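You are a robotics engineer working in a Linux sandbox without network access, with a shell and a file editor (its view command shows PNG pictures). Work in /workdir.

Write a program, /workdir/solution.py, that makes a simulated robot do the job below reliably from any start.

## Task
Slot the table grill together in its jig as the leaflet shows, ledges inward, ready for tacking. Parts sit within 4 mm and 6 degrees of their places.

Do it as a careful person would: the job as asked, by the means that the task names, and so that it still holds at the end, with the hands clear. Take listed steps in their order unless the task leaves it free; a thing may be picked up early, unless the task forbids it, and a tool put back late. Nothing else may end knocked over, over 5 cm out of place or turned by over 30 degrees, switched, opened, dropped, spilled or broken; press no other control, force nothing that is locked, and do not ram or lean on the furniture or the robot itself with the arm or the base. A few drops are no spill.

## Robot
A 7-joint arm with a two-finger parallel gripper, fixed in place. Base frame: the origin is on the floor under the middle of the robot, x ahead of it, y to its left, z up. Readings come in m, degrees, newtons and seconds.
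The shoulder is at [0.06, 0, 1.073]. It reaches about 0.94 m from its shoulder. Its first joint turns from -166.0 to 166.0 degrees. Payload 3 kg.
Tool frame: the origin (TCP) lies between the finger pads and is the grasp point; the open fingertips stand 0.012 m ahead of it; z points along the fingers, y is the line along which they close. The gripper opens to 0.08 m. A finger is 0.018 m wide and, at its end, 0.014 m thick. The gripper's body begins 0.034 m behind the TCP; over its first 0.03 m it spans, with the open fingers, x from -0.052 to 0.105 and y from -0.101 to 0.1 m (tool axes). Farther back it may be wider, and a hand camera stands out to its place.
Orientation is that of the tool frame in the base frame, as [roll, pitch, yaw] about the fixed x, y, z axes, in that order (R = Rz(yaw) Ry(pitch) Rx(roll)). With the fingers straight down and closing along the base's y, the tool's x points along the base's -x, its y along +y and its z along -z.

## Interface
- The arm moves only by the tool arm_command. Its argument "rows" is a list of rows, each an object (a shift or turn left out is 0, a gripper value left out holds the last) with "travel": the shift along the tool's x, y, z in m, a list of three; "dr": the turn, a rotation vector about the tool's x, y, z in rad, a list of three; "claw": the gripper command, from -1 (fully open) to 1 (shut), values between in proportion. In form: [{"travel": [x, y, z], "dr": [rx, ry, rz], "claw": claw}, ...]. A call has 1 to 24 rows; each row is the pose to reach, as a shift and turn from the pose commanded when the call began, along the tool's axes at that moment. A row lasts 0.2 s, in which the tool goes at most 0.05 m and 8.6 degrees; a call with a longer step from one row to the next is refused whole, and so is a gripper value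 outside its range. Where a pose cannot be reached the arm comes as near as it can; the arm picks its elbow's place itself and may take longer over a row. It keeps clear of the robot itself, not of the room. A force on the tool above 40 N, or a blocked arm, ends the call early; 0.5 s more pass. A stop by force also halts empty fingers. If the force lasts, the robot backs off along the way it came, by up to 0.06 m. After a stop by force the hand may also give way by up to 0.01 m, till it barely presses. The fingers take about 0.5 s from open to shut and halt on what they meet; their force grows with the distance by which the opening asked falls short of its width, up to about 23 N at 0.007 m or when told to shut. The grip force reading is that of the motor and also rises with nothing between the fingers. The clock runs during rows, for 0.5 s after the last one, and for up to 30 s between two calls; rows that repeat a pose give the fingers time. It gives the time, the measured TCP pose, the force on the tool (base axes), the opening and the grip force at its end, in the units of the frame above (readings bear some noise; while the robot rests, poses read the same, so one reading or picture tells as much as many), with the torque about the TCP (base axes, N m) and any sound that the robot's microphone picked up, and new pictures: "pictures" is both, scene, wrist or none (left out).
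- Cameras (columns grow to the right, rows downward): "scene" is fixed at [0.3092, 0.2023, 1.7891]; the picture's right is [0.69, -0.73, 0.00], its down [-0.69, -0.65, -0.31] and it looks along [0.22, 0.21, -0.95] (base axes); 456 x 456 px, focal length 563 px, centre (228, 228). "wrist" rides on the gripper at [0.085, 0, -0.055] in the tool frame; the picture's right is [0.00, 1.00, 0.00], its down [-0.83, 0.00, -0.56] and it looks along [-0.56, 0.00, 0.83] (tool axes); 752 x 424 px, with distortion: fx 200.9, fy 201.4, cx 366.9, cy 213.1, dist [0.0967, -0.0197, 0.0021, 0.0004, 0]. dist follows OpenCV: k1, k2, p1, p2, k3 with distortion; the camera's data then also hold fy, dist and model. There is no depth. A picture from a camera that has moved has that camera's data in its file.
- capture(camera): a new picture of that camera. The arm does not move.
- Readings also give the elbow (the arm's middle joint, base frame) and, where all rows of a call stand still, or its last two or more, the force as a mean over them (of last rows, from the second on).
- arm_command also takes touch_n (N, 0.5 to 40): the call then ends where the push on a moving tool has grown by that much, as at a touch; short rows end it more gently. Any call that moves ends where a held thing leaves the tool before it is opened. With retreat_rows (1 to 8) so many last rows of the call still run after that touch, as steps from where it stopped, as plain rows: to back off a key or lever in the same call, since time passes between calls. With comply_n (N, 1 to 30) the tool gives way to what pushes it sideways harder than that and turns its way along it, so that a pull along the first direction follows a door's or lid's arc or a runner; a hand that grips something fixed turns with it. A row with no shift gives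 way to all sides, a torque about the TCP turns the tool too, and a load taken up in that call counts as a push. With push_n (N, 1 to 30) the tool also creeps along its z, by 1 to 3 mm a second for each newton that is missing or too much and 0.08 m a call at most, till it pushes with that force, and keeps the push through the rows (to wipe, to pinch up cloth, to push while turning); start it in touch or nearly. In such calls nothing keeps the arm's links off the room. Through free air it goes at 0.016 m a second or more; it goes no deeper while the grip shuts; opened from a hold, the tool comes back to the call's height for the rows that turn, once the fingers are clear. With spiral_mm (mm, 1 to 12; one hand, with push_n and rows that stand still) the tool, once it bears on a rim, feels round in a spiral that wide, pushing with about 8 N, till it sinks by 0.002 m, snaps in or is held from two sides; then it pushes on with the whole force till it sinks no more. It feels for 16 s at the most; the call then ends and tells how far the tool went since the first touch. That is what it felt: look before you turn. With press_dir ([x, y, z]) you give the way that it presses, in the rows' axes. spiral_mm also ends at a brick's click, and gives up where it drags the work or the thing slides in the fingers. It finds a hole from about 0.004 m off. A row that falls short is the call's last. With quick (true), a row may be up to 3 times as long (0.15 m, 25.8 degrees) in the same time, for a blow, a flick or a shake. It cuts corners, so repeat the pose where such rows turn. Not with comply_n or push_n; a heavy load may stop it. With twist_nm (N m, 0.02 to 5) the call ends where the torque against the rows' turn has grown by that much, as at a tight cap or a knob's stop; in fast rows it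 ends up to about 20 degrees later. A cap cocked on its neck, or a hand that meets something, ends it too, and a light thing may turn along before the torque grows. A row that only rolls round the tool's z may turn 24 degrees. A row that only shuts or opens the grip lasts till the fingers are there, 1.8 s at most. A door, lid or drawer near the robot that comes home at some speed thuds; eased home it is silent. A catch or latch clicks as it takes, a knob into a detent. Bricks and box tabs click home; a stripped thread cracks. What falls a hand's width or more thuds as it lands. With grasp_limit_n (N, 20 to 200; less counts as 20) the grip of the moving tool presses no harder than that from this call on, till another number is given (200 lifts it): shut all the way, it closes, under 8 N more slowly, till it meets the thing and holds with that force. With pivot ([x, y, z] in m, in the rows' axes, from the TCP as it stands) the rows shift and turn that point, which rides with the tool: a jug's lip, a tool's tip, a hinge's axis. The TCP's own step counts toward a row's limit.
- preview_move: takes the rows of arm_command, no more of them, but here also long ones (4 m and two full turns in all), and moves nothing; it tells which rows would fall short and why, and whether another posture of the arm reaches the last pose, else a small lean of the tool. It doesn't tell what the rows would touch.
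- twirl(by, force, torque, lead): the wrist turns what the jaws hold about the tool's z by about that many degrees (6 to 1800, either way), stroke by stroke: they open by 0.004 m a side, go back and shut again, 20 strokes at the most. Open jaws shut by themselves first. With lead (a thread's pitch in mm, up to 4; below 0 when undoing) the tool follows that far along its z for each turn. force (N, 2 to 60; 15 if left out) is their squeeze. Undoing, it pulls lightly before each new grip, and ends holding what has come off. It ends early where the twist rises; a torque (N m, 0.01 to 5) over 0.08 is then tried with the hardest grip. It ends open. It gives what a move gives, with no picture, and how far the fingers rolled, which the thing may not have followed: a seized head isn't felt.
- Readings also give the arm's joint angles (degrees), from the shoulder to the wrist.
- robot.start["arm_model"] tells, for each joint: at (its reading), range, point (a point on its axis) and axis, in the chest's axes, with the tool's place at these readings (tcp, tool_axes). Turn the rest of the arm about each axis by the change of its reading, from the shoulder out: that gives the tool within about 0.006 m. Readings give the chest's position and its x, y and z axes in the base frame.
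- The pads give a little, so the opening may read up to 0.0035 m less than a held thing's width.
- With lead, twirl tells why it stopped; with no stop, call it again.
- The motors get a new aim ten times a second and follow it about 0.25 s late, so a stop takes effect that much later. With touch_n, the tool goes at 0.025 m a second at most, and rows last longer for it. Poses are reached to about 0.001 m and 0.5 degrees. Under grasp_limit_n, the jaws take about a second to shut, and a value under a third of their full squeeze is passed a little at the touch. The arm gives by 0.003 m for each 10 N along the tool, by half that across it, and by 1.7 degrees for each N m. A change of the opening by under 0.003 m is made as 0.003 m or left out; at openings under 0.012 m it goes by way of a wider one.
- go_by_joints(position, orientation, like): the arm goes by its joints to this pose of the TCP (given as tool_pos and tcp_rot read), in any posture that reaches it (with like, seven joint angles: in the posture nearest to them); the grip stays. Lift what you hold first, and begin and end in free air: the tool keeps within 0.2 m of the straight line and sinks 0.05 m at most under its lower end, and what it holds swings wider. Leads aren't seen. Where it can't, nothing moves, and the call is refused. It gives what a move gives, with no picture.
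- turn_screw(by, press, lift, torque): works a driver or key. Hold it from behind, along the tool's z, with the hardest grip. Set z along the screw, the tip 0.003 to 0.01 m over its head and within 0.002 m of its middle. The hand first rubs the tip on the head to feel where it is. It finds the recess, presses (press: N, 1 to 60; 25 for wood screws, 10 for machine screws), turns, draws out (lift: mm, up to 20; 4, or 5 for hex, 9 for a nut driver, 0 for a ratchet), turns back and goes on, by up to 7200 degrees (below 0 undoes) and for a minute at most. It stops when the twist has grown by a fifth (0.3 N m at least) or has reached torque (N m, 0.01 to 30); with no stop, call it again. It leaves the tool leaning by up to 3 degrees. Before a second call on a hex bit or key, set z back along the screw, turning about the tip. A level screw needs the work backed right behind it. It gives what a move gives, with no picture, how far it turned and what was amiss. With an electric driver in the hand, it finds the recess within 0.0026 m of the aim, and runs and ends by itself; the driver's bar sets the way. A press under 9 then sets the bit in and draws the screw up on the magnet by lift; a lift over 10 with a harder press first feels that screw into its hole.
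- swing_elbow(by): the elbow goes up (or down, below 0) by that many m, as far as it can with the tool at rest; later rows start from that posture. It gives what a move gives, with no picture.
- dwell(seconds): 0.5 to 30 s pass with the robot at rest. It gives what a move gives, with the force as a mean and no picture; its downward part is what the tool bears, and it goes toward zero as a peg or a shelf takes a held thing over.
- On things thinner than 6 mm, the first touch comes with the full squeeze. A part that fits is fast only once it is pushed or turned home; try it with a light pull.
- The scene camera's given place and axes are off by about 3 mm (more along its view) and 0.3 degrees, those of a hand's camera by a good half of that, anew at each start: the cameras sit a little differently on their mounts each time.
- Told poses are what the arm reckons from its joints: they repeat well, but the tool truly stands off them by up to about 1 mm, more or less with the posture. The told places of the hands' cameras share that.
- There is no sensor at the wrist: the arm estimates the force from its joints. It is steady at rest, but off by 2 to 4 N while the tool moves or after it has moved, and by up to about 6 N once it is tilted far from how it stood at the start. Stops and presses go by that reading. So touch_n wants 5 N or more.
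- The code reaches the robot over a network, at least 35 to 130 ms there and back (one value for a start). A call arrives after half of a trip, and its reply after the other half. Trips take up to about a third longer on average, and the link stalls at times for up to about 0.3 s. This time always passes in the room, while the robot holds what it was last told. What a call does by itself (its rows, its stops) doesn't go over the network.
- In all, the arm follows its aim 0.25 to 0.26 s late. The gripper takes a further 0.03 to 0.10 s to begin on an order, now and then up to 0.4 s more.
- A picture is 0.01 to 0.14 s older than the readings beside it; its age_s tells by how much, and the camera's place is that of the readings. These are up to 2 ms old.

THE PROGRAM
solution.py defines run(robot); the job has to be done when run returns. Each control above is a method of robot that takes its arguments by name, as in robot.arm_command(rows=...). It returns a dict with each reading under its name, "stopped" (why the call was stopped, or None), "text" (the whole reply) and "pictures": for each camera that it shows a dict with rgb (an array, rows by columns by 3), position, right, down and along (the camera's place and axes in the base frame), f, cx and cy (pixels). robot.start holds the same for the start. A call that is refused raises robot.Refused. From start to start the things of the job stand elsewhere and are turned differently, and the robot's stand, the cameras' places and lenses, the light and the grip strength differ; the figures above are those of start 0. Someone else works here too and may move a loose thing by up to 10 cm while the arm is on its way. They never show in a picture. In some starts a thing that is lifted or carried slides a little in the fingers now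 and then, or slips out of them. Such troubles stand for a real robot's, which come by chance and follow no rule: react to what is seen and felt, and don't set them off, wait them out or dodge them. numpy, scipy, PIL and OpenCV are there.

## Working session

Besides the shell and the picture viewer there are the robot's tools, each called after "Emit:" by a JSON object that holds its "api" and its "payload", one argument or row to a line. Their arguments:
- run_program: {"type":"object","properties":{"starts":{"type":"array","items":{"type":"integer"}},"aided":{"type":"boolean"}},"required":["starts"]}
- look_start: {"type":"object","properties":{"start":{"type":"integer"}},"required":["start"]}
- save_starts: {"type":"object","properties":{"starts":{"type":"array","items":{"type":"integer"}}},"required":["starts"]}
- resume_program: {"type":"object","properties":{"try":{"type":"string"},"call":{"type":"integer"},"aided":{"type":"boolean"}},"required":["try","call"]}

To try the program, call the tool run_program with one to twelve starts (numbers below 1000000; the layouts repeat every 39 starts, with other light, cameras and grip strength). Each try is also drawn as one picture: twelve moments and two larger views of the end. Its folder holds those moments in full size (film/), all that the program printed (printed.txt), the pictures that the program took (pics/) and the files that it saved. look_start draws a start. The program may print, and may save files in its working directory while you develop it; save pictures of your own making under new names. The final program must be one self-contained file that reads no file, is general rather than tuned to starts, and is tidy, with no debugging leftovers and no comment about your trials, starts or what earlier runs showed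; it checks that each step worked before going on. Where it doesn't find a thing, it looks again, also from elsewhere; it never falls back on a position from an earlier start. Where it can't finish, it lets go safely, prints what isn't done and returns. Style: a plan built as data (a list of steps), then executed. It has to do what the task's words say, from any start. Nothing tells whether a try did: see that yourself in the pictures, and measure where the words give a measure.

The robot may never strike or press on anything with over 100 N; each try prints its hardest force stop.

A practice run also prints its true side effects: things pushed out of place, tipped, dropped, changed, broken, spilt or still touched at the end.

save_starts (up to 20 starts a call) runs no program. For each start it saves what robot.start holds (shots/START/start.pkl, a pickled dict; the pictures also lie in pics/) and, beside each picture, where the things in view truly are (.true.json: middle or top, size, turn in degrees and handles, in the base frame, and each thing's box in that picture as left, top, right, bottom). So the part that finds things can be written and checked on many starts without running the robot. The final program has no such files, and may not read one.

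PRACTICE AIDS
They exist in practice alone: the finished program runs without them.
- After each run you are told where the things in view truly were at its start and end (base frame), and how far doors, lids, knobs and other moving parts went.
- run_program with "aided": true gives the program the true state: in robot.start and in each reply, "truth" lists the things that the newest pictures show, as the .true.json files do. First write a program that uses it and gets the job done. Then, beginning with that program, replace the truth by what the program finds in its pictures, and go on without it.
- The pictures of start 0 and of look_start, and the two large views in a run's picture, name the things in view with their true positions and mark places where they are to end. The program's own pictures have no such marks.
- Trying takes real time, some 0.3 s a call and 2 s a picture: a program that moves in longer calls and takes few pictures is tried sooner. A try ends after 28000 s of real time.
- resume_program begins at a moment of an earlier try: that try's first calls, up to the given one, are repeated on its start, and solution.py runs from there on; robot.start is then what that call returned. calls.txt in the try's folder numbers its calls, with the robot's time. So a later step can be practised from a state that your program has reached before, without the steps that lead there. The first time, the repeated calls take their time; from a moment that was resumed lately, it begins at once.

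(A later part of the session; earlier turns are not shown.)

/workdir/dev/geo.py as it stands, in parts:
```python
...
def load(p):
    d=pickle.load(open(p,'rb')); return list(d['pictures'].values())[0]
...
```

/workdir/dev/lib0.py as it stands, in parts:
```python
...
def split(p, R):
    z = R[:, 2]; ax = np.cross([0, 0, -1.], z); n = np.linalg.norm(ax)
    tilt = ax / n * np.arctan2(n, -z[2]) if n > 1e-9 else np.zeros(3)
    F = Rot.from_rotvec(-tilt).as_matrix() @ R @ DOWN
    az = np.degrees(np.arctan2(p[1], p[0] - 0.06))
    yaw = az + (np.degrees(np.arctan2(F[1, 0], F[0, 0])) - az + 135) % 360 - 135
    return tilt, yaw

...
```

View /workdir/runs/049_start500/film.png

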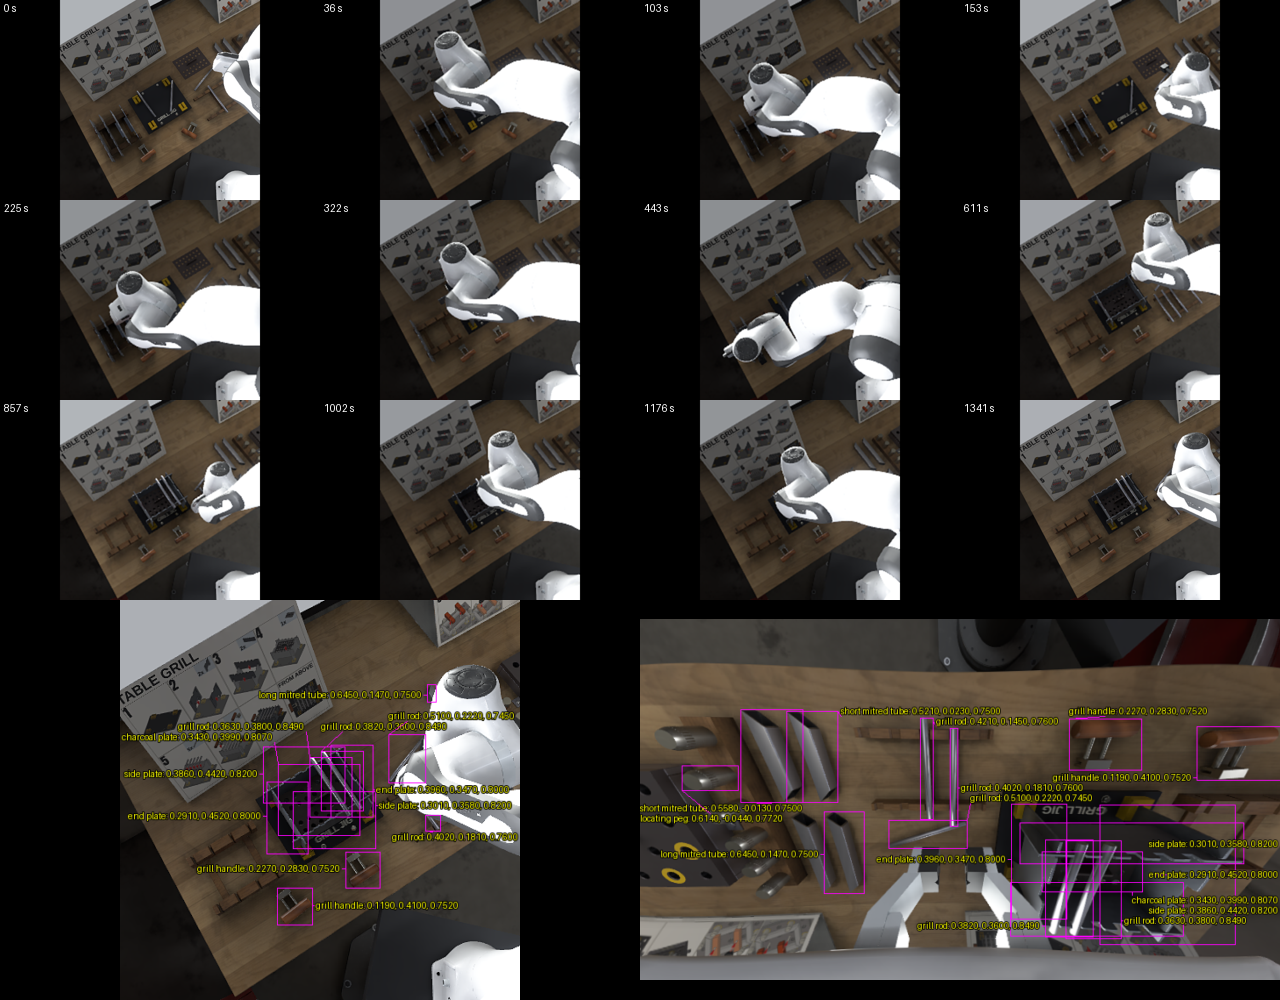

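```bash
cd /workdir; sed -n 268,460p src/60_job.py; cat dev/t_log.py; cat dev/resume.py
```

```text
        for radius in (None, 520, 400):
            front = [shifted(P, *unit((P[:3, 3] - arm.shoulder)[:2]) * radius + (arm.shoulder - P[:3, 3])[:2])
                     for P in ends if radius]
            path = self.route([ends[0], *(front or [turned][:bool(self.held and arm.reaches(turned))]), T], room)
            if all(room.for_hand(P) > min(6, room.for_hand(ends[0]), room.for_hand(T)) - 1 for P in path):
                break
        arm.go(path, gap)

    def unwind(self):
        """Lift the hand as far as it goes and bring the arm back to its usual posture, high over the bench."""
        arm, self.wound = self.arm, False
        arm.follow(arm.path(arm.commanded, self.raised(arm.commanded, FREE_HEIGHT), 25))
        arm.unwind(self.raised(hand((-60, 0, 0)), FREE_HEIGHT))

    def tool_for(self, T):
        """The tool pose that brings the held part to the pose T."""
        return T @ inv(self.held.pose)

    def fit_cost(self, room, T, opening):
        """How tight it is for the hand to put a part down or pick it up at the tool pose T."""
        cost = room.tightness(T, opening)
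        possible = (cost < np.inf and -T[2, 2] > np.cos(np.radians(MOST_LEAN))
                    and self.arm.reaches(T) and self.arm.reaches(shifted(T, *54 * way_up(T)[:2], 40))
                    and room.for_points(self.arm.forearm(T), 99) > FOREARM_RADIUS)
        beyond = max(0, -depth_in(self.bench, (T[:3, 3] - 150 * T[:3, 2])[:2]))
        return cost + beyond / 15 + np.clip(18 - self.arm.bend(T), 0, 18) / 4 if possible else np.inf

    def best_turn(self, room, target, grasp, relative):
        """Of the poses that the target stands for, the one easiest for a part so held, and its cost."""
        if abs(relative[1, 1]) < 0.9:
            return None, np.inf
        poses = [target.pose @ pose(yaw=turn) for turn in KINDS[target.shape].turns]
        costs = [self.fit_cost(room, T @ inv(relative), grasp.width + 4)
                 + abs(heading((T @ inv(relative) @ DOWN)[:3, 0])) / 360 for T in poses]
        return poses[np.argmin(costs)], min(costs)

    def plan_grasp(self, part, room, target=None, limit=np.inf, stride=1):
        """The best grasp of a part and its cost; one that cannot take it straight to the target costs more."""
        kind, best, least = KINDS[part.shape], None, limit
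        for cost, grasp in itertools.islice(kind.ranked(part.pose), 0, None, stride):
            if cost >= least:
                break
            T = part.pose @ grasp.pose
            cost += REGRASP * kind.regrasps(grasp)
            if cost < least:
                cost += self.fit_cost(room, T, grasp.opening) + tried_before(T, self.failed_grasps)
            if target and cost < least:
                cost += min(self.best_turn(room, target, grasp, grasp.grip)[1] / 4, REGRASP if part.shape in PLATES else 8)
            if cost < least:
                best, least = grasp, cost
        return best, least

    def reach_in(self, T, gap, height, deeper=0):
        """Feel the way down to T from so high above it, and deeper till the fingers just touch."""
        arm, above = self.arm, shifted(T, *height * way_up(T))
        self.travel(above, gap)
        trim = arm.trim(above)
        stages = [(3, 5), (-deeper, 1)] if deeper else [(0, 5)]
        if any(arm.feel(shifted(T, *trim + (0, 0, z)), step, 6) for z, step in stages) and arm.tool[2, 3] > T[2, 3] + 2.5:
            raise Trouble('the fingers met something on their way down')
        pressed = (arm.tool - arm.commanded)[2, 3] + trim[2]
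        if deeper and pressed > 0.4:
            arm.move(shifted(arm.commanded, z=pressed + 0.5))

    def pick(self, part, grasp):
        """Close the fingers on a part; one that they take askew is swung up about its far edge."""
        arm, kind = self.arm, KINDS[part.shape]
        self.failed_grasps.append(part.pose @ grasp.pose)
        self.reach_in(part.pose @ grasp.pose, grasp.opening, kind.slide + 22, 2.5 * grasp.shallow)
        held = Thing(part.shape, grasp.closed(inv(arm.tool) @ part.pose))
        if grasp.askew:
            far = 2 * part.shape.middle - grasp.site[:3, 3]
            swing = apply(part.pose, far) - apply(arm.tool @ held.pose, far)
            path = [arm.commanded] * 2 + arm.path(arm.commanded, shifted(arm.commanded, *swing[:2], max(swing[2], 0) + 4), 4)
            gaps = grasp.opening - 12 - 7 * np.maximum(np.arange(len(path)) - 2, 0)
            arm.follow(path, gaps * (gaps > 12))
        arm.grip(0)
        if not max(grasp.width / 2, grasp.width - 4) < arm.gap < grasp.width + 2.2:
            arm.grip(min(max(grasp.opening, arm.gap + 6), 80))
            raise Trouble(f'the fingers missed the {kind.name}')
        self.failed_grasps.pop()
        self.loose.remove(part)
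        arm.holding, self.held, self.grasp, self.checked = grasp.width, held, grasp, False

    def read_grip(self):
        """See how the held part sits between the pads, for it may have slid."""
        view, shape = self.arm.look(), self.held.shape
        seen, pads = Thing(shape, view.tool @ self.held.pose), inv(self.held.pose)[:3, 3]
        slides = np.arange(-KINDS[shape].slide, 2, 0.5)
        if shape is ROD:
            slid = offset(seen.pose, centre_rod([view], seen.pose, (), 45))[0]
            seen.pose = seen.pose @ pose((slid if abs(slid) > 4 else slid / 2, 0, 0))
        elif shape in PLATES:
            step = search_edge_on(view, seen, lattice(span(8, 0.5), z=slides, ry=span(12, 0.5)), pads)
            if abs(step).max() > 2.2:
                seen.pose = seen.pose @ pose(pads) @ nudge(step) @ pose(-pads)
        else:
            guesses = search([view], seen, lattice(span(6, 1), z=slides[::2], ry=span(18, 1.5)), keep=3, pivot=pads)
            seen = best_fit([view], [seen, *guesses], (2, 0.4, 2, 0.5, 2, 0.5))
        self.held = Thing(shape, inv(view.tool) @ seen.pose, seen.score)

    def hover(self, target, entry):
        """Bring the held part over a target and read the grip; gives the pose to lower it to, or None."""
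        room = self.room()
        T, cost = self.best_turn(room, target, self.grasp, self.held.pose)
        if cost < np.inf:
            self.travel(self.tool_for(shifted(T, z=entry + 5 + KINDS[target.shape].slide)))
            before = self.held
            self.read_grip()
            unsure = target.shape is ROD and norm(self.held.at - before.at) > 9
            if not unsure and self.fit_cost(room, self.tool_for(T), self.grasp.width + 4) < np.inf:
                return T
        return None

    def feel_to(self, T, trim, step=3):
        """Move the held part to T as far as it goes; gives the height by which it stays above."""
        self.arm.feel(shifted(self.tool_for(T), *trim), step)
        return (self.arm.tool @ self.held.pose)[2, 3] - T[2, 3]

    def line_up(self, T):
        self.arm.move(self.tool_for(T), step=12)
        return self.arm.trim(self.tool_for(T), self.held.at)

    def lower(self, T, trim, past=0):
        """Lower the held part to T, trying a little to each side where it catches."""
        for dx, dy in ((0, 0), (0, 1), (0, -1), (1, 0), (-1, 0), (1, 1), (-1, -1), (1, -1), (-1, 1)):
            aside = trim + 1.4 * T[:3, :2] @ (dx, dy) * (1, 1, 0)
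            if dx or dy:
                self.arm.move(shifted(self.arm.commanded, z=3))
                self.arm.move(shifted(self.tool_for(T), *aside[:2], (self.arm.commanded - self.tool_for(T))[2, 3]))
            if self.feel_to(shifted(T, z=-past), aside) - past < (4.5 if self.held.shape is ROD else 2):
                return
        raise Trouble(f'the {KINDS[self.held.shape].name} would not go down')

    def mesh_side_plate(self, T):
        """Start a side plate's slots on the end plates, which may lean: one first, then drawn over to the other."""
        left, right = (apply(seen.pose, (0, 0, 70))[1] - place.at[1] for place, seen in
                       sorted(self.fitted.items(), key=lambda item: -item[0].at[1]) if place.shape is END)
        drop = 9 if abs(left - right) > 2 else 0
        if not drop:
            left = right = (left + right) / 2
        trim = self.line_up(dipped(T, left, 70, drop))
        self.lower(dipped(T, left, 24, drop), trim)
        if drop:
            across = right + 0.6 * np.sign(left - right)
            self.feel_to(dipped(T, across, 24, drop), trim, 2)
            self.lower(dipped(T, across, 24), trim)
        self.feel_to(dipped(T, 0, 22), trim, 2)
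        self.fitted.update({place: place for place in self.fitted if place.shape is END})
        return trim

    def dip_charcoal_plate(self, T):
        """Bring the charcoal plate in past the rim one end after the other, for the grill may lean a little."""
        trim = self.line_up(dipped(T, -4, 65, 26))
        self.lower(dipped(T, -4, 48, 26), trim)
        self.feel_to(dipped(T, 2.5, 46, 26), trim, 2)
        self.lower(dipped(T, 2.5, 27, 26), trim)
        self.feel_to(dipped(T, 0, 24), trim)
        return trim

    def release(self):
        arm = self.arm
        arm.holding, self.held = 0, None
        arm.grip(max(14, self.grasp.width + 6))
        arm.move(shifted(arm.commanded, *35 * way_up(arm.commanded)), step=10)

    def put(self, target, entry, lead_in=None):
        """Put the held part at the target; tells whether it could be taken there as it is held."""
        for tries_left in (2, 1, 0):
            T = self.hover(target, entry)
            if T is None:
                return False
            try:
                self.lower(T, lead_in(T) if lead_in else self.line_up(shifted(T, z=entry + 5)), 2)
                break
            except Trouble:
                if not (tries_left and self.arm.holding):
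                    raise
        self.release()
        return True

    def notches(self, room):
        """The free places for a rod in its rack, the handiest first."""
        notches = [rack.pose @ pose((0, y, 20)) for rack in self.racks(ROD_RACK) for y in span(80, 40)]
        for T, x in itertools.product(sorted(notches, key=lambda T: abs(norm(T[:2, 3]) - 250)), (0, 13, -13)):
            free = room.for_part(Thing(ROD, shifted(T, z=10) @ pose((x, 0, 0)))) > 4.5
            if free and all(norm(T[:3, 3] - rod.at) > 20 for rod in self.blocked):
                yield Thing(ROD, T @ pose((x, 0, 0)))

    def best_slit(self, room):
        """The pose in a free slit of the rack that is easiest for the held plate, or None."""
        plates = [Thing(self.held.shape, T @ pose(yaw=turn))
                  for rack in self.racks(PLATE_RACK) for T in slits(rack) for turn in (0, 180)]


# ======== development tail
import pickle,time,functools,traceback
np.set_printoptions(suppress=True,precision=1,linewidth=190)
LOG=[]; VIEWS=[]; STACK=[]; STATE={}
def pack(v):
    return dict(png=cv2.imencode('.png',v.rgb)[1],camera=v.camera,tool=v.tool,gap=v.gap,pic=dict(f=v.focal[0],fy=v.focal[1],cx=v.centre[0],cy=v.centre[1],dist=v.distortion))
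SHAPES=dict(JIG=JIG,END=END,SIDE=SIDE,CHARCOAL=CHARCOAL,ROD=ROD,HANDLE=HANDLE,ROD_RACK=ROD_RACK,PLATE_RACK=PLATE_RACK)
def sname(sh): return next(k for k,v in SHAPES.items() if v is sh)
def fp(T): return '('+' '.join(f'{v:.1f}' for v in T[:3,3])+' | '+' '.join(f'{v:.1f}' for v in Rotation.from_matrix(T[:3,:3]).as_euler('ZYX',degrees=True))+')'
def ft(T): return 'tool'+fp(T@DOWN)
def fmt(a):
    if isinstance(a,Thing): return f'{sname(a.shape)}{fp(a.pose)}s{a.score:.2f}'
    if isinstance(a,Grasp): return f'G{fp(a.pose@DOWN)} o{a.opening:.0f} w{a.width} a{a.askew} c{a.cost:.1f}'
    if isinstance(a,np.ndarray) and a.shape==(4,4): return fp(a)
    if isinstance(a,(list,tuple)): return '['+', '.join(fmt(x) for x in a)+']'
    if isinstance(a,View): return f'v{getattr(a,"n","?")}'
    if isinstance(a,(float,np.floating)): return f'{a:.2f}'
    if isinstance(a,Room): return 'room'
    return str(a)
def log(*a):
    job=STATE.get('job'); LOG.append(f"{job.arm.reading['t'] if job else 0:6.1f} c{STATE.get('calls',0):<4d}"+' '*len(STACK)+' '.join(str(x) for x in a))
def things_of(job):
    f=lambda L:[(sname(t.shape),t.pose.copy(),t.score) for t in L]
    return dict(fixtures=f(job.fixtures),loose=f(job.loose),fitted=[(job.places.index(p),t.pose.copy()) for p,t in job.fitted.items()],held=f([job.held]) if job.held else None)
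def wrap(cls,name,enter=True,after=None):
    if not hasattr(cls,name): return
    old=getattr(cls,name)
    @functools.wraps(old)
    def new(self,*a,**k):
        if enter: log(name,*map(fmt,a),*(f'{x}={fmt(y)}' for x,y in k.items()))
        STACK.append(name); t0=time.process_time()
        try: r=old(self,*a,**k)
        except Exception as e:
            STACK.pop(); log(name,'!!',type(e).__name__,e); raise
        STACK.pop(); dt=time.process_time()-t0
        if r is not None or after or dt>3: log(name,*([] if enter else map(fmt,a)),'->',fmt(r),after(self,*a) if after else '',f'cpu {dt:.0f}' if dt>3 else '')
        return r
    setattr(cls,name,new)
_init=Job.__init__
def init(self,*a,**k): _init(self,*a,**k); STATE['job']=self
Job.__init__=init
_look=Arm.look
def look(self,*a,**k):
    v=_look(self,*a,**k); v.n=len(VIEWS); job=STATE['job']
    VIEWS.append(dict(pack(v),stack=list(STACK),t=self.reading['t'],truth=self.reading.get('truth'),frame=self.frame.copy(),mount=self.mount.copy(),clutter=job.clutter,first_clutter=job.first_clutter,lost=[(sname(t.shape),t.pose) for t in job.lost],**things_of(job)))
    log('look',v.n,ft(v.tool),f'gap {v.gap:.1f}'); return v
Arm.look=look
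_cmd=Arm.command
def cmd(self,rows,**o):
    _cmd(self,rows,**o); STATE['calls']=STATE.get('calls',0)+1; r=self.reading
    if r['stopped'] or 'sound' in r['text'] or 'heard' in r['text']: log('   STOP',(r['stopped'] or '').replace('the force on the tool changed by as much as was asked','touch').split(';')[0],ft(self.tool),'F',r['wrist_force'],f'gap {self.gap:.1f}',[l for l in r['text'].split('\n') if 'sound' in l or 'heard' in l])
    elif STATE.get('verbose',1) and not o.get('pictures'): log('   .',len(rows),ft(self.tool),'F',r['wrist_force'],f"gap {self.gap:.1f} {r['grasp_force']}N J",[int(j) for j in r['joint angles']])
Arm.command=cmd
for n in 'measure_jig survey clear_jig fit loosen take pick put hover lay_aside recover lower mesh_side_plate release check locate feel_to line_up check_grill withdraw push dip_charcoal_plate plan_push set_down unwind'.split(): wrap(Job,n)
wrap(Job,'take_stock',False,lambda j,v:'\n'+'\n'.join('              '+fmt(t) for t in j.things))
def true_held(j):
    C={'grill rod':(ROD,(0,0,0)),'grill handle':(HANDLE,(24.5,0,12)),'charcoal plate':(CHARCOAL,(0,0,14)),'end plate':(END,(0,6,52.5)),'side plate':(SIDE,(0,0,32.5))}
    for t in j.arm.reading.get('truth') or []:
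        if t['name'] in C and C[t['name']][0] is j.held.shape:
            e=apply(inv(j.arm.told),np.array(t['centre'])*1000)-apply(j.held.pose,C[t['name']][1])
            if norm(e)<30: return f"true-seen {e} tilt {t['tilt']}"
    return ''
wrap(Job,'read_grip',False,lambda j,*a:fmt(j.held)+' '+true_held(j))
wrap(Job,'inspect',False,lambda j,p,*a:"OK" if p in j.fitted else "NO")
wrap(Job,'plan_grasp',False) if 0 else None
_strays=strays
def strays(views,shape,*a):
    r=_strays(views,shape,*a); log('strays',sname(shape),a[0],fmt(sorted(r,key=lambda t:-t.score)[:3])); return r
_re=Arm.raise_elbow
def re_(self):
    r=self.reading; _re(self)
    if r is not self.reading: STATE['calls']+=1; log('elbow',r['joint angles'],'->',self.reading['joint angles'],self.reading['stopped'],ft(self.tool),'lag',round(self.lag,1))
Arm.raise_elbow=re_
for st in PLAN:
    if hasattr(Job,st.action.__name__): st.action=getattr(Job,st.action.__name__)
_run=run
def run(robot):
    t0=time.process_time()
    try: _run(robot)
    except SystemExit: pass
    except Exception: print(traceback.format_exc()[-700:])
    job=STATE['job']; print('time',job.arm.reading['t'],'cpu',round(time.process_time()-t0),'views',len(VIEWS),'calls',STATE.get('calls'))
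    open('log.txt','w').write('\n'.join(LOG))
    pickle.dump(dict(views=VIEWS,frame=job.arm.frame,mount=job.arm.mount,clutter=job.clutter,bench=job.bench),open('views.pkl','wb'))
_note=Job.note
def note(self,trouble):
    if not isinstance(trouble,Trouble): print('EXC',''.join(traceback.format_exception(trouble))[-600:])
    _note(self,trouble)
Job.note=note
"""resume.py run view [extra tail] : build solution.py so that it goes on from that view of an earlier try"""
import sys,pickle,base64,zlib,subprocess,numpy as np
run,n=sys.argv[1],int(sys.argv[2]); d=pickle.load(open(f'/workdir/runs/{run}/views.pkl','rb')); r=d['views'][n]
st={k:r[k] for k in ('frame','mount','fixtures','loose','fitted','lost')}
st.update(bench=d['bench'],clutter=np.float16(r['clutter']),first_clutter=np.float16(r['first_clutter']),surveyed='survey' not in r['stack'])
calls=[l.split() for l in open(f'/workdir/runs/{run}/calls.txt')]
call=min((c for c in calls if c[0].isdigit()),key=lambda c:abs(float(c[1])-r['t']))
tail=open('/workdir/dev/t_log.py').read()+f'''
import base64,zlib
_S=pickle.loads(zlib.decompress(base64.b64decode({base64.b64encode(zlib.compress(pickle.dumps(st)))!r})))
_init2=Job.__init__
def init2(j,*a):
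    _init2(j,*a); T=lambda L:[Thing(SHAPES[t[0]],*t[1:]) for t in L]
    j.arm.frame,j.arm.mount,j.bench=_S['frame'],_S['mount'],_S['bench']; j.clutter,j.first_clutter=np.float64(_S['clutter']),np.float64(_S['first_clutter'])
    j.fixtures,j.loose,j.lost=T(_S['fixtures']),T(_S['loose']),T(_S['lost']); j.fitted={{j.places[i]:Thing(j.places[i].shape,P) for i,P in _S['fitted']}}
    j.measured=j.cleared=True; j.surveyed=_S['surveyed']
Job.__init__=init2
'''+''.join(open(f).read() if f.endswith('.py') else f+'\n' for f in sys.argv[3:])
open('/workdir/dev/t_tmp.py','w').write(tail); subprocess.run(['/workdir/dev/build.sh','dev/t_tmp.py']); print(run,'call',call,r['stack'])
```

```bash
cd /workdir; head -3 runs/049_start500/calls.txt; tail -70 runs/049_start500/calls.txt | cut -c1-200; ls runs/049_start500/pics | tail -20; ls runs/049_start500/pics | wc -l
```

```text
1 0.1 s capture
2 2.5 s arm_command
3 4.0 s arm_command
576 1207.4 s arm_command
577 1211.8 s arm_command
578 1212.6 s arm_command
579 1216.8 s arm_command
580 1217.6 s arm_command
581 1220.0 s arm_command
582 1220.8 s arm_command
583 1221.6 s arm_command
584 1223.8 s arm_command
585 1224.9 s arm_command
586 1226.7 s arm_command
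587 1229.5 s arm_command
588 1230.9 s arm_command
589 1231.7 s arm_command
590 1233.8 s arm_command
591 1234.6 s arm_command
592 1240.2 s arm_command
593 1242.4 s arm_command
594 1243.6 s arm_command
595 1248.0 s arm_command
596 1248.8 s arm_command
597 1253.0 s arm_command
598 1253.8 s arm_command
599 1256.2 s arm_command
600 1257.0 s arm_command
601 1257.8 s arm_command
602 1258.5 s arm_command
603 1260.7 s arm_command
604 1262.3 s arm_command
605 1264.1 s arm_command
606 1267.4 s arm_command
607 1268.6 s arm_command
608 1269.4 s arm_command
609 1271.7 s arm_command
610 1272.5 s arm_command
611 1277.8 s arm_command
612 1278.5 s arm_command
613 1280.9 s arm_command
614 1282.3 s arm_command
615 1286.7 s arm_command
616 1287.5 s arm_command
617 1291.8 s arm_command
618 1292.6 s arm_command
619 1295.0 s arm_command
620 1295.8 s arm_command
621 1296.6 s arm_command
622 1299.1 s arm_command
623 1300.3 s arm_command
624 1302.0 s arm_command
625 1304.8 s arm_command
626 1306.0 s arm_command
627 1306.8 s arm_command
628 1308.9 s arm_command
629 1309.7 s arm_command
630 1314.9 s arm_command
631 1315.7 s arm_command
632 1318.0 s arm_command
633 1319.2 s arm_command
634 1323.6 s arm_command
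635 1324.4 s arm_command
636 1328.7 s arm_command
637 1329.4 s arm_command
638 1331.8 s arm_command
639 1332.5 s arm_command
640 1333.3 s arm_command
641 1334.1 s arm_command
642 1336.7 s arm_command
643 1337.9 s arm_command
644 1339.6 s arm_command
645 1341.4 s arm_command
660_wrist.json
660_wrist.png
662_wrist.json
662_wrist.png
668_wrist.json
668_wrist.png
670_wrist.json
670_wrist.png
672_wrist.json
672_wrist.png
680_wrist.json
680_wrist.png
682_wrist.json
682_wrist.png
688_wrist.json
688_wrist.png
690_wrist.json
690_wrist.png
692_wrist.json
692_wrist.png
328
```

```bash
cd /workdir; grep -n "def centre_rod" -A28 src/*.py; grep -n "def trace_rod" -A32 src/*.py
```

```text
src/30_find.py:135:def centre_rod(views, T, others, reach):
src/30_find.py-136-    """Put a rod right along its axis, by the first sharp break in its shading toward either end."""
src/30_find.py-137-    along, shifts, turn = np.arange(66 - reach, 80 + reach, 0.25), span(reach, 0.25), np.radians(span(45, 7.5))
src/30_find.py-138-    total = -0.005 * abs(shifts)
src/30_find.py-139-    for view, end in itertools.product(views, (1, -1)):
src/30_find.py-140-        facing = unit(apply(inv(T), view.eye) * (0, 1, 1))
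src/30_find.py-141-        ring = 5 * (np.outer(np.cos(turn), facing) + np.outer(np.sin(turn), np.cross((1, 0, 0), facing)))
src/30_find.py-142-        points = apply(T, np.outer(end * along, (1, 0, 0))[:, None] + ring)
src/30_find.py-143-        pixels, inside = view.project(points)
src/30_find.py-144-        seen = inside.all(1) & ~np.any([hidden(points[:, 6], view.eye, thing.mesh) for thing in (view.fingers, *others)], 0)
src/30_find.py-145-        scale = max(norm(np.diff(view.project(apply(T, np.outer((74 * end, 75 * end), (1, 0, 0))))[0], axis=0)), 0.01)
src/30_find.py-146-        half = int(np.clip(round(3.6 / scale), 2, 12))
src/30_find.py-147-        seen = ndimage.minimum_filter1d(seen, 2 * half + 5)
src/30_find.py-148-        strip = np.sqrt(cv2.remap(view.colour, pixels.astype(np.float32), None, cv2.INTER_LINEAR) + 5)
src/30_find.py-149-        strip = np.pad(ndimage.gaussian_filter1d(strip, half / 2, 0), ((half, half), (0, 0), (0, 0)), 'edge')
src/30_find.py-150-        step = norm(strip[2 * half:] - strip[:-2 * half], axis=2).mean(1) * seen
src/30_find.py-151-        step /= step + 1.3
src/30_find.py-152-        earlier = np.r_[np.full(2 * half, step[0]), np.maximum.accumulate(step)[:-2 * half]]
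src/30_find.py-153-        evidence = np.where(seen, step - earlier - 0.15, np.minimum(0.2 - earlier, 0))
src/30_find.py-154-        if abs(unit(apply(inv(T), view.eye) - (75 * end, 0, 0))[0]) > 0.85:
src/30_find.py-155-            evidence = ndimage.maximum_filter1d(evidence, 57)
src/30_find.py-156-        total += min(scale, 2) * np.interp(74.4 + end * shifts, along, evidence)
src/30_find.py-157-    return T @ pose((shifts[np.argmax(total)], 0, 0))
src/30_find.py-158-
src/30_find.py-159-
src/30_find.py-160-def level_rod(T):
src/30_find.py-161-    """The same rod with its y axis level, and no lower than the bench."""
src/30_find.py-162-    T = pose(T[:3, 3], heading(T[:3, 0]), -np.degrees(np.arcsin(T[2, 0])))
src/30_find.py-163-    return shifted(T, z=max(0, 5 * T[2, 2] + 75 * abs(T[2, 0]) - T[2, 3]))
src/30_find.py:86:def trace_rod(views, T, others, slack=20):
src/30_find.py-87-    """Fit a rod by its light body, for its glints would mislead a fit by single edges."""
src/30_find.py-88-    along, across = span(99, 1.5), span(13, 0.5)
src/30_find.py-89-    body = abs(along) < 70
src/30_find.py-90-    masks = [view.covered([thing for thing in others if thing.shape in (ROD, HANDLE)]) for view in views]
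src/30_find.py-91-    for reach in (5, 4, 3, 2):
src/30_find.py-92-        normal, pull = np.diag([1, 0.05, 0.05, 100, 0.05, 0.05]), np.zeros(6)
src/30_find.py-93-        profile, cover = np.zeros(len(along)), np.full(len(along), 1e-3)
src/30_find.py-94-        for view, mask in zip(views, masks):
src/30_find.py-95-            axis = apply(T, np.outer(along, (1, 0, 0)))
src/30_find.py-96-            side = unit(np.cross(T[:3, 0], T[:3, 3] - view.eye))
src/30_find.py-97-            pixels, inside = view.project(axis[:, None] + across[:, None] * side)
src/30_find.py-98-            pixels = pixels.astype(np.float32)
src/30_find.py-99-            inside = (inside & (cv2.remap(mask, pixels, None, cv2.INTER_NEAREST) == 0))[:, 10:-10].all(1)
src/30_find.py-100-            for plate in (thing for thing in others if thing.shape in (*PLATES, CHARCOAL)):
src/30_find.py-101-                inside &= ~hidden(axis + 6 * unit(view.eye - axis), view.eye, plate.mesh)
src/30_find.py-102-            strip = np.sqrt(np.clip(steel(view.tint(pixels)), 0.03, 0.8))
src/30_find.py-103-            rise = np.roll(strip, -3, 1) - np.roll(strip, 3, 1)
src/30_find.py-104-            left, right = np.roll(rise, 10, 1), -np.roll(rise, -10, 1)
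src/30_find.py-105-            sharpness = inside * (150 / norm(axis - view.eye, axis=1)) ** 2
src/30_find.py-106-            ridge = np.minimum(strip[:, 26] - strip[:, 10:17].min(1), strip[:, 26] - strip[:, 36:43].min(1))
src/30_find.py-107-            profile, cover = profile + sharpness * np.clip(ridge / 0.2, 0, 1), cover + sharpness
src/30_find.py-108-            for piece in np.array_split(np.flatnonzero(body), 7):
src/30_find.py-109-                if inside[piece].all():
src/30_find.py-110-                    match = np.sqrt(np.maximum(left[piece].mean(0), 0) * np.maximum(right[piece].mean(0), 0))
src/30_find.py-111-                    match = (match * (abs(across) <= reach)) ** 4
src/30_find.py-112-                    weight = min(match.max() ** 0.25 / 0.2, 1) * sharpness[piece].mean()
src/30_find.py-113-                    row = screw(axis[piece].mean(0)[None], side[None], T)[0]
src/30_find.py-114-                    normal += weight * np.outer(row, row)
src/30_find.py-115-                    pull += weight * row * (match @ across) / (match.sum() + 1e-12)
src/30_find.py-116-        step = np.linalg.solve(normal, pull)
src/30_find.py-117-        seen = profile / cover
src/30_find.py-118-        shifts = span(slack, 0.25)
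```

```bash
cd /workdir; python - <<'E'
import cv2,glob,json,numpy as np
fs=sorted(glob.glob('runs/049_start500/pics/*_wrist.png'),key=lambda f:int(f.split('/')[-1].split('_')[0]))
for f in fs[-24:]:
    j=json.load(open(f[:-3]+'json')); print(f.split('/')[-1],np.round(j['position'],4),np.round(j['along'],2))
ims=[cv2.imread(f) for f in fs[-6:]]
cv2.imwrite('v/a.png',np.vstack([np.hstack(ims[i:i+2]) for i in (0,2,4)]))
print(j)
E
cat dev/d.py | head -70
```

```text
605_wrist.png [0.3821 0.0831 0.9395] [ 0.4   0.4  -0.83]
611_wrist.png [0.2824 0.3394 0.9437] [ 0.29  0.29 -0.91]
613_wrist.png [0.3541 0.1333 0.853 ] [ 0.29  0.29 -0.91]
615_wrist.png [0.3421 0.1216 0.8529] [ 0.29  0.29 -0.91]
622_wrist.png [0.3036 0.1604 0.9395] [ 0.4   0.4  -0.83]
624_wrist.png [0.3819 0.0825 0.9393] [ 0.4   0.4  -0.83]
629_wrist.png [0.2829 0.3399 0.9433] [ 0.29  0.29 -0.91]
631_wrist.png [0.354  0.1327 0.8527] [ 0.3   0.29 -0.91]
633_wrist.png [0.3424 0.1217 0.8525] [ 0.3   0.29 -0.91]
640_wrist.png [0.304  0.1605 0.94  ] [ 0.4   0.4  -0.83]
642_wrist.png [0.3818 0.0832 0.9397] [ 0.4   0.4  -0.83]
648_wrist.png [0.283  0.3398 0.9439] [ 0.29  0.29 -0.91]
650_wrist.png [0.3539 0.1333 0.8532] [ 0.29  0.29 -0.91]
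652_wrist.png [0.3423 0.1211 0.8527] [ 0.29  0.29 -0.91]
660_wrist.png [0.3041 0.1606 0.94  ] [ 0.4   0.39 -0.83]
662_wrist.png [0.3819 0.0832 0.94  ] [ 0.4   0.39 -0.83]
668_wrist.png [0.2837 0.3397 0.9441] [ 0.29  0.29 -0.91]
670_wrist.png [0.3543 0.1331 0.8537] [ 0.29  0.29 -0.91]
672_wrist.png [0.3429 0.1221 0.8538] [ 0.29  0.29 -0.91]
680_wrist.png [0.3032 0.16   0.9393] [ 0.4   0.4  -0.83]
682_wrist.png [0.3818 0.0823 0.94  ] [ 0.4   0.4  -0.83]
688_wrist.png [0.2825 0.3389 0.943 ] [ 0.29  0.3  -0.91]
690_wrist.png [0.3529 0.1324 0.8526] [ 0.3   0.29 -0.91]
692_wrist.png [0.3418 0.1204 0.8529] [ 0.3   0.29 -0.91]
{'position': [0.3418, 0.1204, 0.8529], 'right': [-0.7098, 0.7044, -0.0048], 'down': [0.6394, 0.6472, 0.4151], 'along': [0.2954, 0.2915, -0.9097], 'f': 200.9, 'cx': 366.9, 'cy': 213.1, 'fy': 201.4, 'dist': [0.0967, -0.0197, 0.0021, 0.0004, 0], 'model': 'radial', 'age_s': 0.038}
import sys,pickle,glob,time,os; sys.path.insert(0,'/workdir/dev')
from prog import *
import prog
np.set_printoptions(suppress=True,precision=2,linewidth=190)
def unpack(d):
    return View(dict(d['pic'],rgb=cv2.imdecode(d['png'],1)),d['camera'],d['tool'],d['gap'])
def survey(s):
    d=pickle.load(open(sorted(glob.glob(f'/workdir/runs/*_start{s}/survey.pkl'))[-1],'rb')); d['views']=[unpack(v) for v in d['views']]
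    j,m=calibrate(d['views'][:7],np.eye(4)); d['frame']=d['frame']@j.pose; d['mount']=m
    for v in d['views']: v.tool=inv(j.pose)@v.tool; v.camera=v.tool@m
    return d
def overlay(view,things,others=(),K=2,crop=True,size=(900,600),gain=1.3):
    im=cv2.convertScaleAbs(cv2.resize(view.rgb[:,:,::-1],None,fx=K,fy=K,interpolation=cv2.INTER_CUBIC),alpha=gain); all_=[]
    for t in things:
        X,D=view.outline(t,[o for o in others if o is not t])
        if not len(X): continue
        w=view.match(X,D,1.5)[1]; uv=view.project(X)[0]; all_.append(uv)
        for q,ww in zip(uv,w): cv2.circle(im,tuple(np.round((q+0.5)*K-0.5).astype(int).tolist()),max(1,K//2),(0,255,0) if ww>0.3 else (0,0,255),-1)
    if crop and all_:
        uv=np.vstack(all_); lo=np.maximum(uv.min(0)-15,0).astype(int)*K; hi=(uv.max(0)+15).astype(int)*K; im=im[lo[1]:hi[1],lo[0]:hi[0]]
    return fitin(im,size)
def fitin(im,size):
    k=min(size[0]/im.shape[1],size[1]/im.shape[0]); im=cv2.resize(im,None,fx=k,fy=k,interpolation=cv2.INTER_AREA); c=np.zeros((size[1],size[0],3),np.uint8); c[:im.shape[0],:im.shape[1]]=im[:size[1],:size[0]]; return c
def show(ims,n=2,name='a'):
    ims=list(ims)
    while len(ims)%n: ims.append(0*ims[0])
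    cv2.imwrite(f'/workdir/v/{name}.png',np.vstack([np.hstack(ims[i:i+n]) for i in range(0,len(ims),n)]))
NAMES={'grill rod':(ROD,(0,0,0)),'grill handle':(HANDLE,(24.5,0,12)),'charcoal plate':(CHARCOAL,(0,0,14)),'end plate':(END,(0,6,52.5)),'side plate':(SIDE,(0,0,32.5))}
def truth_of(d,shape):
    out=[]
    for t in d['truth']:
        if t['name'] in NAMES and NAMES[t['name']][0] is shape: out.append(inv(d['frame'])@pose(np.array(t['centre'])*1000,t.get('yaw',0))@pose(-np.array(NAMES[t['name']][1])))
    return out
def report(d,shape,things):
    TT=truth_of(d,shape); out=[]
    for t in things:
        e=min((offset(T,t.pose) for T in TT),key=lambda e:norm(e[:3]),default=None)
        ok=e is not None and norm(e[:3])<20
        out.append(f"{getattr(t,'strength',0):.2f}/{t.score:.2f}"+(f"[{e[0]:.1f} {e[1]:.1f} {e[2]:.1f} {(heading(t.pose[:,0])-heading(min(TT,key=lambda T:norm(T[:3,3]-t.at))[:,0])+90)%180-90:.1f}]" if ok else f" X({t.at[0]:.0f},{t.at[1]:.0f},{t.at[2]:.0f},{heading(t.pose[:,0]):.0f})"))
    return f'({len(TT)}) '+'  '.join(out)
class Fake:
    def __init__(s): s.start=pickle.load(open('/workdir/shots/0/start.pkl','rb'))
def job_of(d):
    j=Job(Fake(),[p for _,p in PLACES]); j.arm.frame=d['frame']; j.arm.mount=d['mount']; j.take_stock(d['views']); return j
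def planview(j,views,K=1):
    m=Map(views,*BENCH_AREA); im=np.ascontiguousarray(np.clip(m.layer(8)*[120,95,70],0,255).astype(np.uint8)[::-1,::-1,::-1]); top=m.cells[-1,-1]
    px=lambda P:np.round((top-P[:,:2])/CELL).astype(int)
    for z,c in ((21,(0,255,0)),(45,(0,255,255)),(61,(0,128,255)),(101,(0,0,255))):
        q=px(j.clutter[j.clutter[:,2]==z]); im[q[:,0],q[:,1]]=c
    for t in j.things: cv2.polylines(im,[cv2.convexHull(px(t.cloud)[:,::-1].astype(np.int32))],True,(255,0,255))
    cv2.polylines(im,[px(j.bench)[:,::-1].astype(np.int32)],True,(255,255,0))
    return im
SHAPES=dict(JIG=JIG,END=END,SIDE=SIDE,CHARCOAL=CHARCOAL,ROD=ROD,HANDLE=HANDLE,ROD_RACK=ROD_RACK,PLATE_RACK=PLATE_RACK)
def sname(sh): return next(k for k,v in SHAPES.items() if v is sh)
def fp(T): return '('+' '.join(f'{v:.1f}' for v in T[:3,3])+' | '+' '.join(f'{v:.1f}' for v in Rotation.from_matrix(T[:3,:3]).as_euler('ZYX',degrees=True))+')'
def fmt(a): return f'{sname(a.shape)}{fp(a.pose)}s{a.score:.2f}' if isinstance(a,Thing) else '['+', '.join(map(fmt,a))+']'
class Run:
    def __init__(s,name):
        s.dir=sorted(glob.glob(f'/workdir/runs/{name}' if '_' in str(name) else f'/workdir/runs/*_start{name}'))[-1]
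        s.d=pickle.load(open(s.dir+'/views.pkl','rb')); s.raw=s.d['views']; s.frame=s.d['frame']; s.mount=s.d['mount']
    def view(s,n):
        r=s.raw[n]; v=unpack(r); v.tool=inv(s.frame)@r['frame']@v.tool; v.camera=v.tool@s.mount; return v
    def views(s,ns): return [s.view(n) for n in ns]
    def survey(s):
        n=0
        while n<len(s.raw) and s.raw[n]['stack'][0] in('measure_jig','survey') : n+=1
        return s.views([i for i in range(n) if 'spot_jig' not in s.raw[i]['stack']])
    def things(s,n,kinds=('fixtures','loose','fitted')):
        r=s.raw[n]; out=[]
        for k in kinds: out+=[Thing(PLACES[t[0]][1].shape if k=='fitted' else SHAPES[t[0]],t[1]) for t in r[k]]
```

View /workdir/v/a.png

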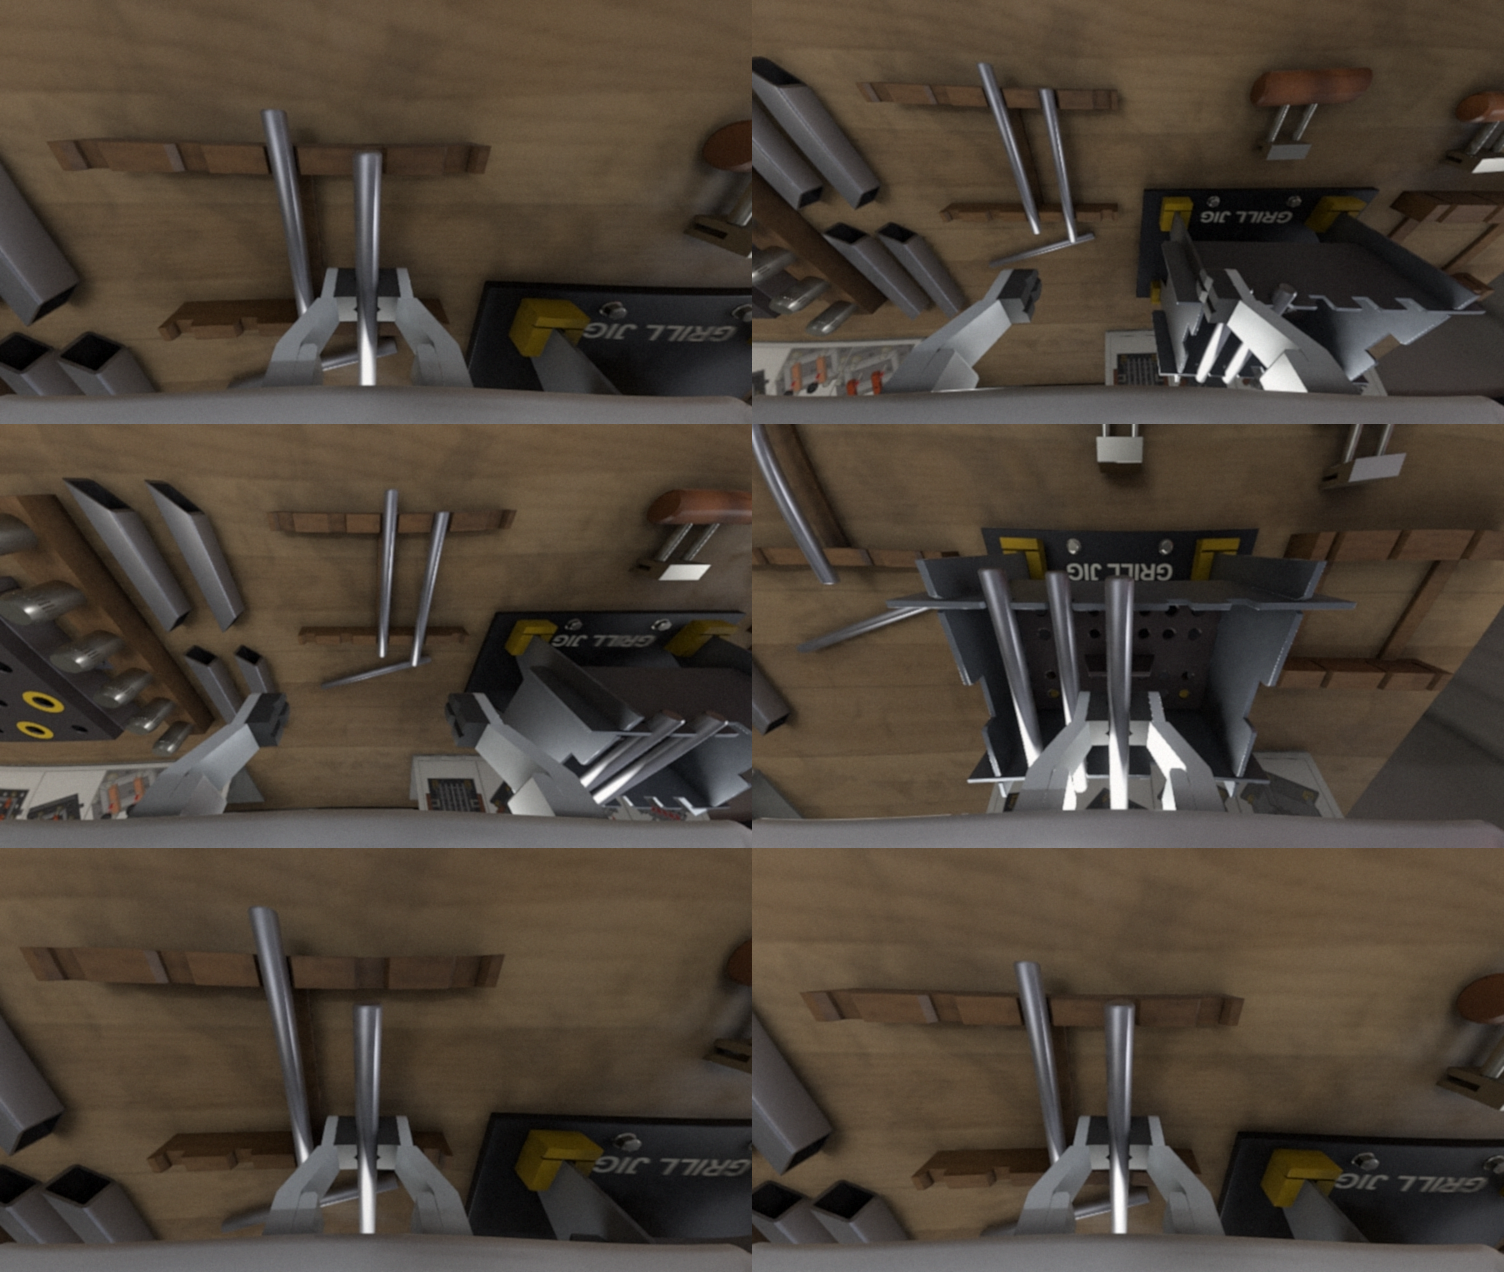

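```bash
cd /workdir/dev; grep -n "class View" -A42 ../src/20_views.py | head -80; grep -n "def look" -A16 ../src/40_arm.py; grep -n "ROD" ../src/50_grasps.py
```

```text
29:class View:
30-    """A picture with its camera's pose, and the fingers that stand in it."""
31-
32-    def __init__(self, picture, camera, tool=None, gap=80):
33-        self.rgb, self.camera, self.tool, self.gap = picture['rgb'], camera, tool, gap
34-        self.focal = np.array([picture['f'], picture.get('fy', picture['f'])])
35-        self.centre = np.array([picture['cx'], picture['cy']])
36-        self.distortion = np.array(picture.get('dist', np.zeros(5)), float)
37-
38-    @property
39-    def eye(self):
40-        return self.camera[:3, 3]
41-
42-    @cached_property
43-    def colour(self):
44-        return self.rgb.astype(np.float32)
45-
46-    @property
47-    def rays(self):
48-        return pixel_rays(self.rgb.shape[:2], *self.focal, *self.centre, *self.distortion)
49-
50-    @cached_property
51-    def wood(self):
52-        """The colour of the bench's wood in this picture."""
53-        pixels, inside = self.project(lattice(range(-240, 130, 6), range(-360, 340, 6))[:, :3])
54-        red, green, blue = samples = self.colour[tuple(np.round(pixels[inside]).astype(int).T[::-1])].T
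55-        wooden = (red > 1.2 * blue) & (green > 0.7 * red) & (green > 1.08 * blue) & (red > 35)
56-        wooden &= blue < 1.15 * red * np.percentile((blue / (red + 1))[wooden] if wooden.any() else 1, 30)
57-        return np.median(samples.T[wooden] if wooden.any() else [(90, 70, 50)], 0).astype(np.float32)
58-
59-    def tint(self, pixels):
60-        """The colours of pixels as multiples of that of the wood."""
61-        return cv2.remap(self.colour, pixels, None, cv2.INTER_LINEAR) / self.wood
62-
63-    @cached_property
64-    def bare(self):
65-        """The pixels that show the bench's wood."""
66-        red, green, blue = cv2.GaussianBlur(self.colour / self.wood, None, 0.7).transpose(2, 0, 1) + 0.05
67-        return ((blue < 1.2 * red) & (green > 0.92 * red)).astype(np.uint8)
68-
69-    @cached_property
70-    def fingers(self):
71-        return Thing(draw_fingers(self.gap), self.tool)
183:    def look(self):
184-        """A picture of the hand camera, with the arm at rest."""
185-        self.command([{}], pictures='wrist')
186-        self.check_hold()
187-        picture = self.reading['pictures']['wrist']
188-        tool = inv(self.frame) @ placed(self.told[:3, 3], camera_axes(picture) @ MOUNT[:3, :3].T)
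189-        return View(picture, tool @ self.mount, tool, self.gap)
190-
191-    def overview(self):
192-        picture = self.robot.capture(camera='scene')['pictures']['scene']
193-        return View(picture, inv(self.frame) @ placed(np.array(picture['position']) * 1000, camera_axes(picture)))
194-
195-
204:    Kind('rod', ROD, 0.9, 10, 8, (0, 180), [Rest(pose((0, 0, 5)), 0, 20)], rod_grasps()),
214:    rolls = part.shape is ROD and abs(part.pose[:3, 0] @ way) < 0.9
216:    if part.shape is ROD and not rolls:
223:        for off in (0, 6, -6) if part.shape in (ROD, HANDLE) else ():
228:        for k in tops if not (rolls or part.shape is ROD and pitch and turn % 180) else ():
```

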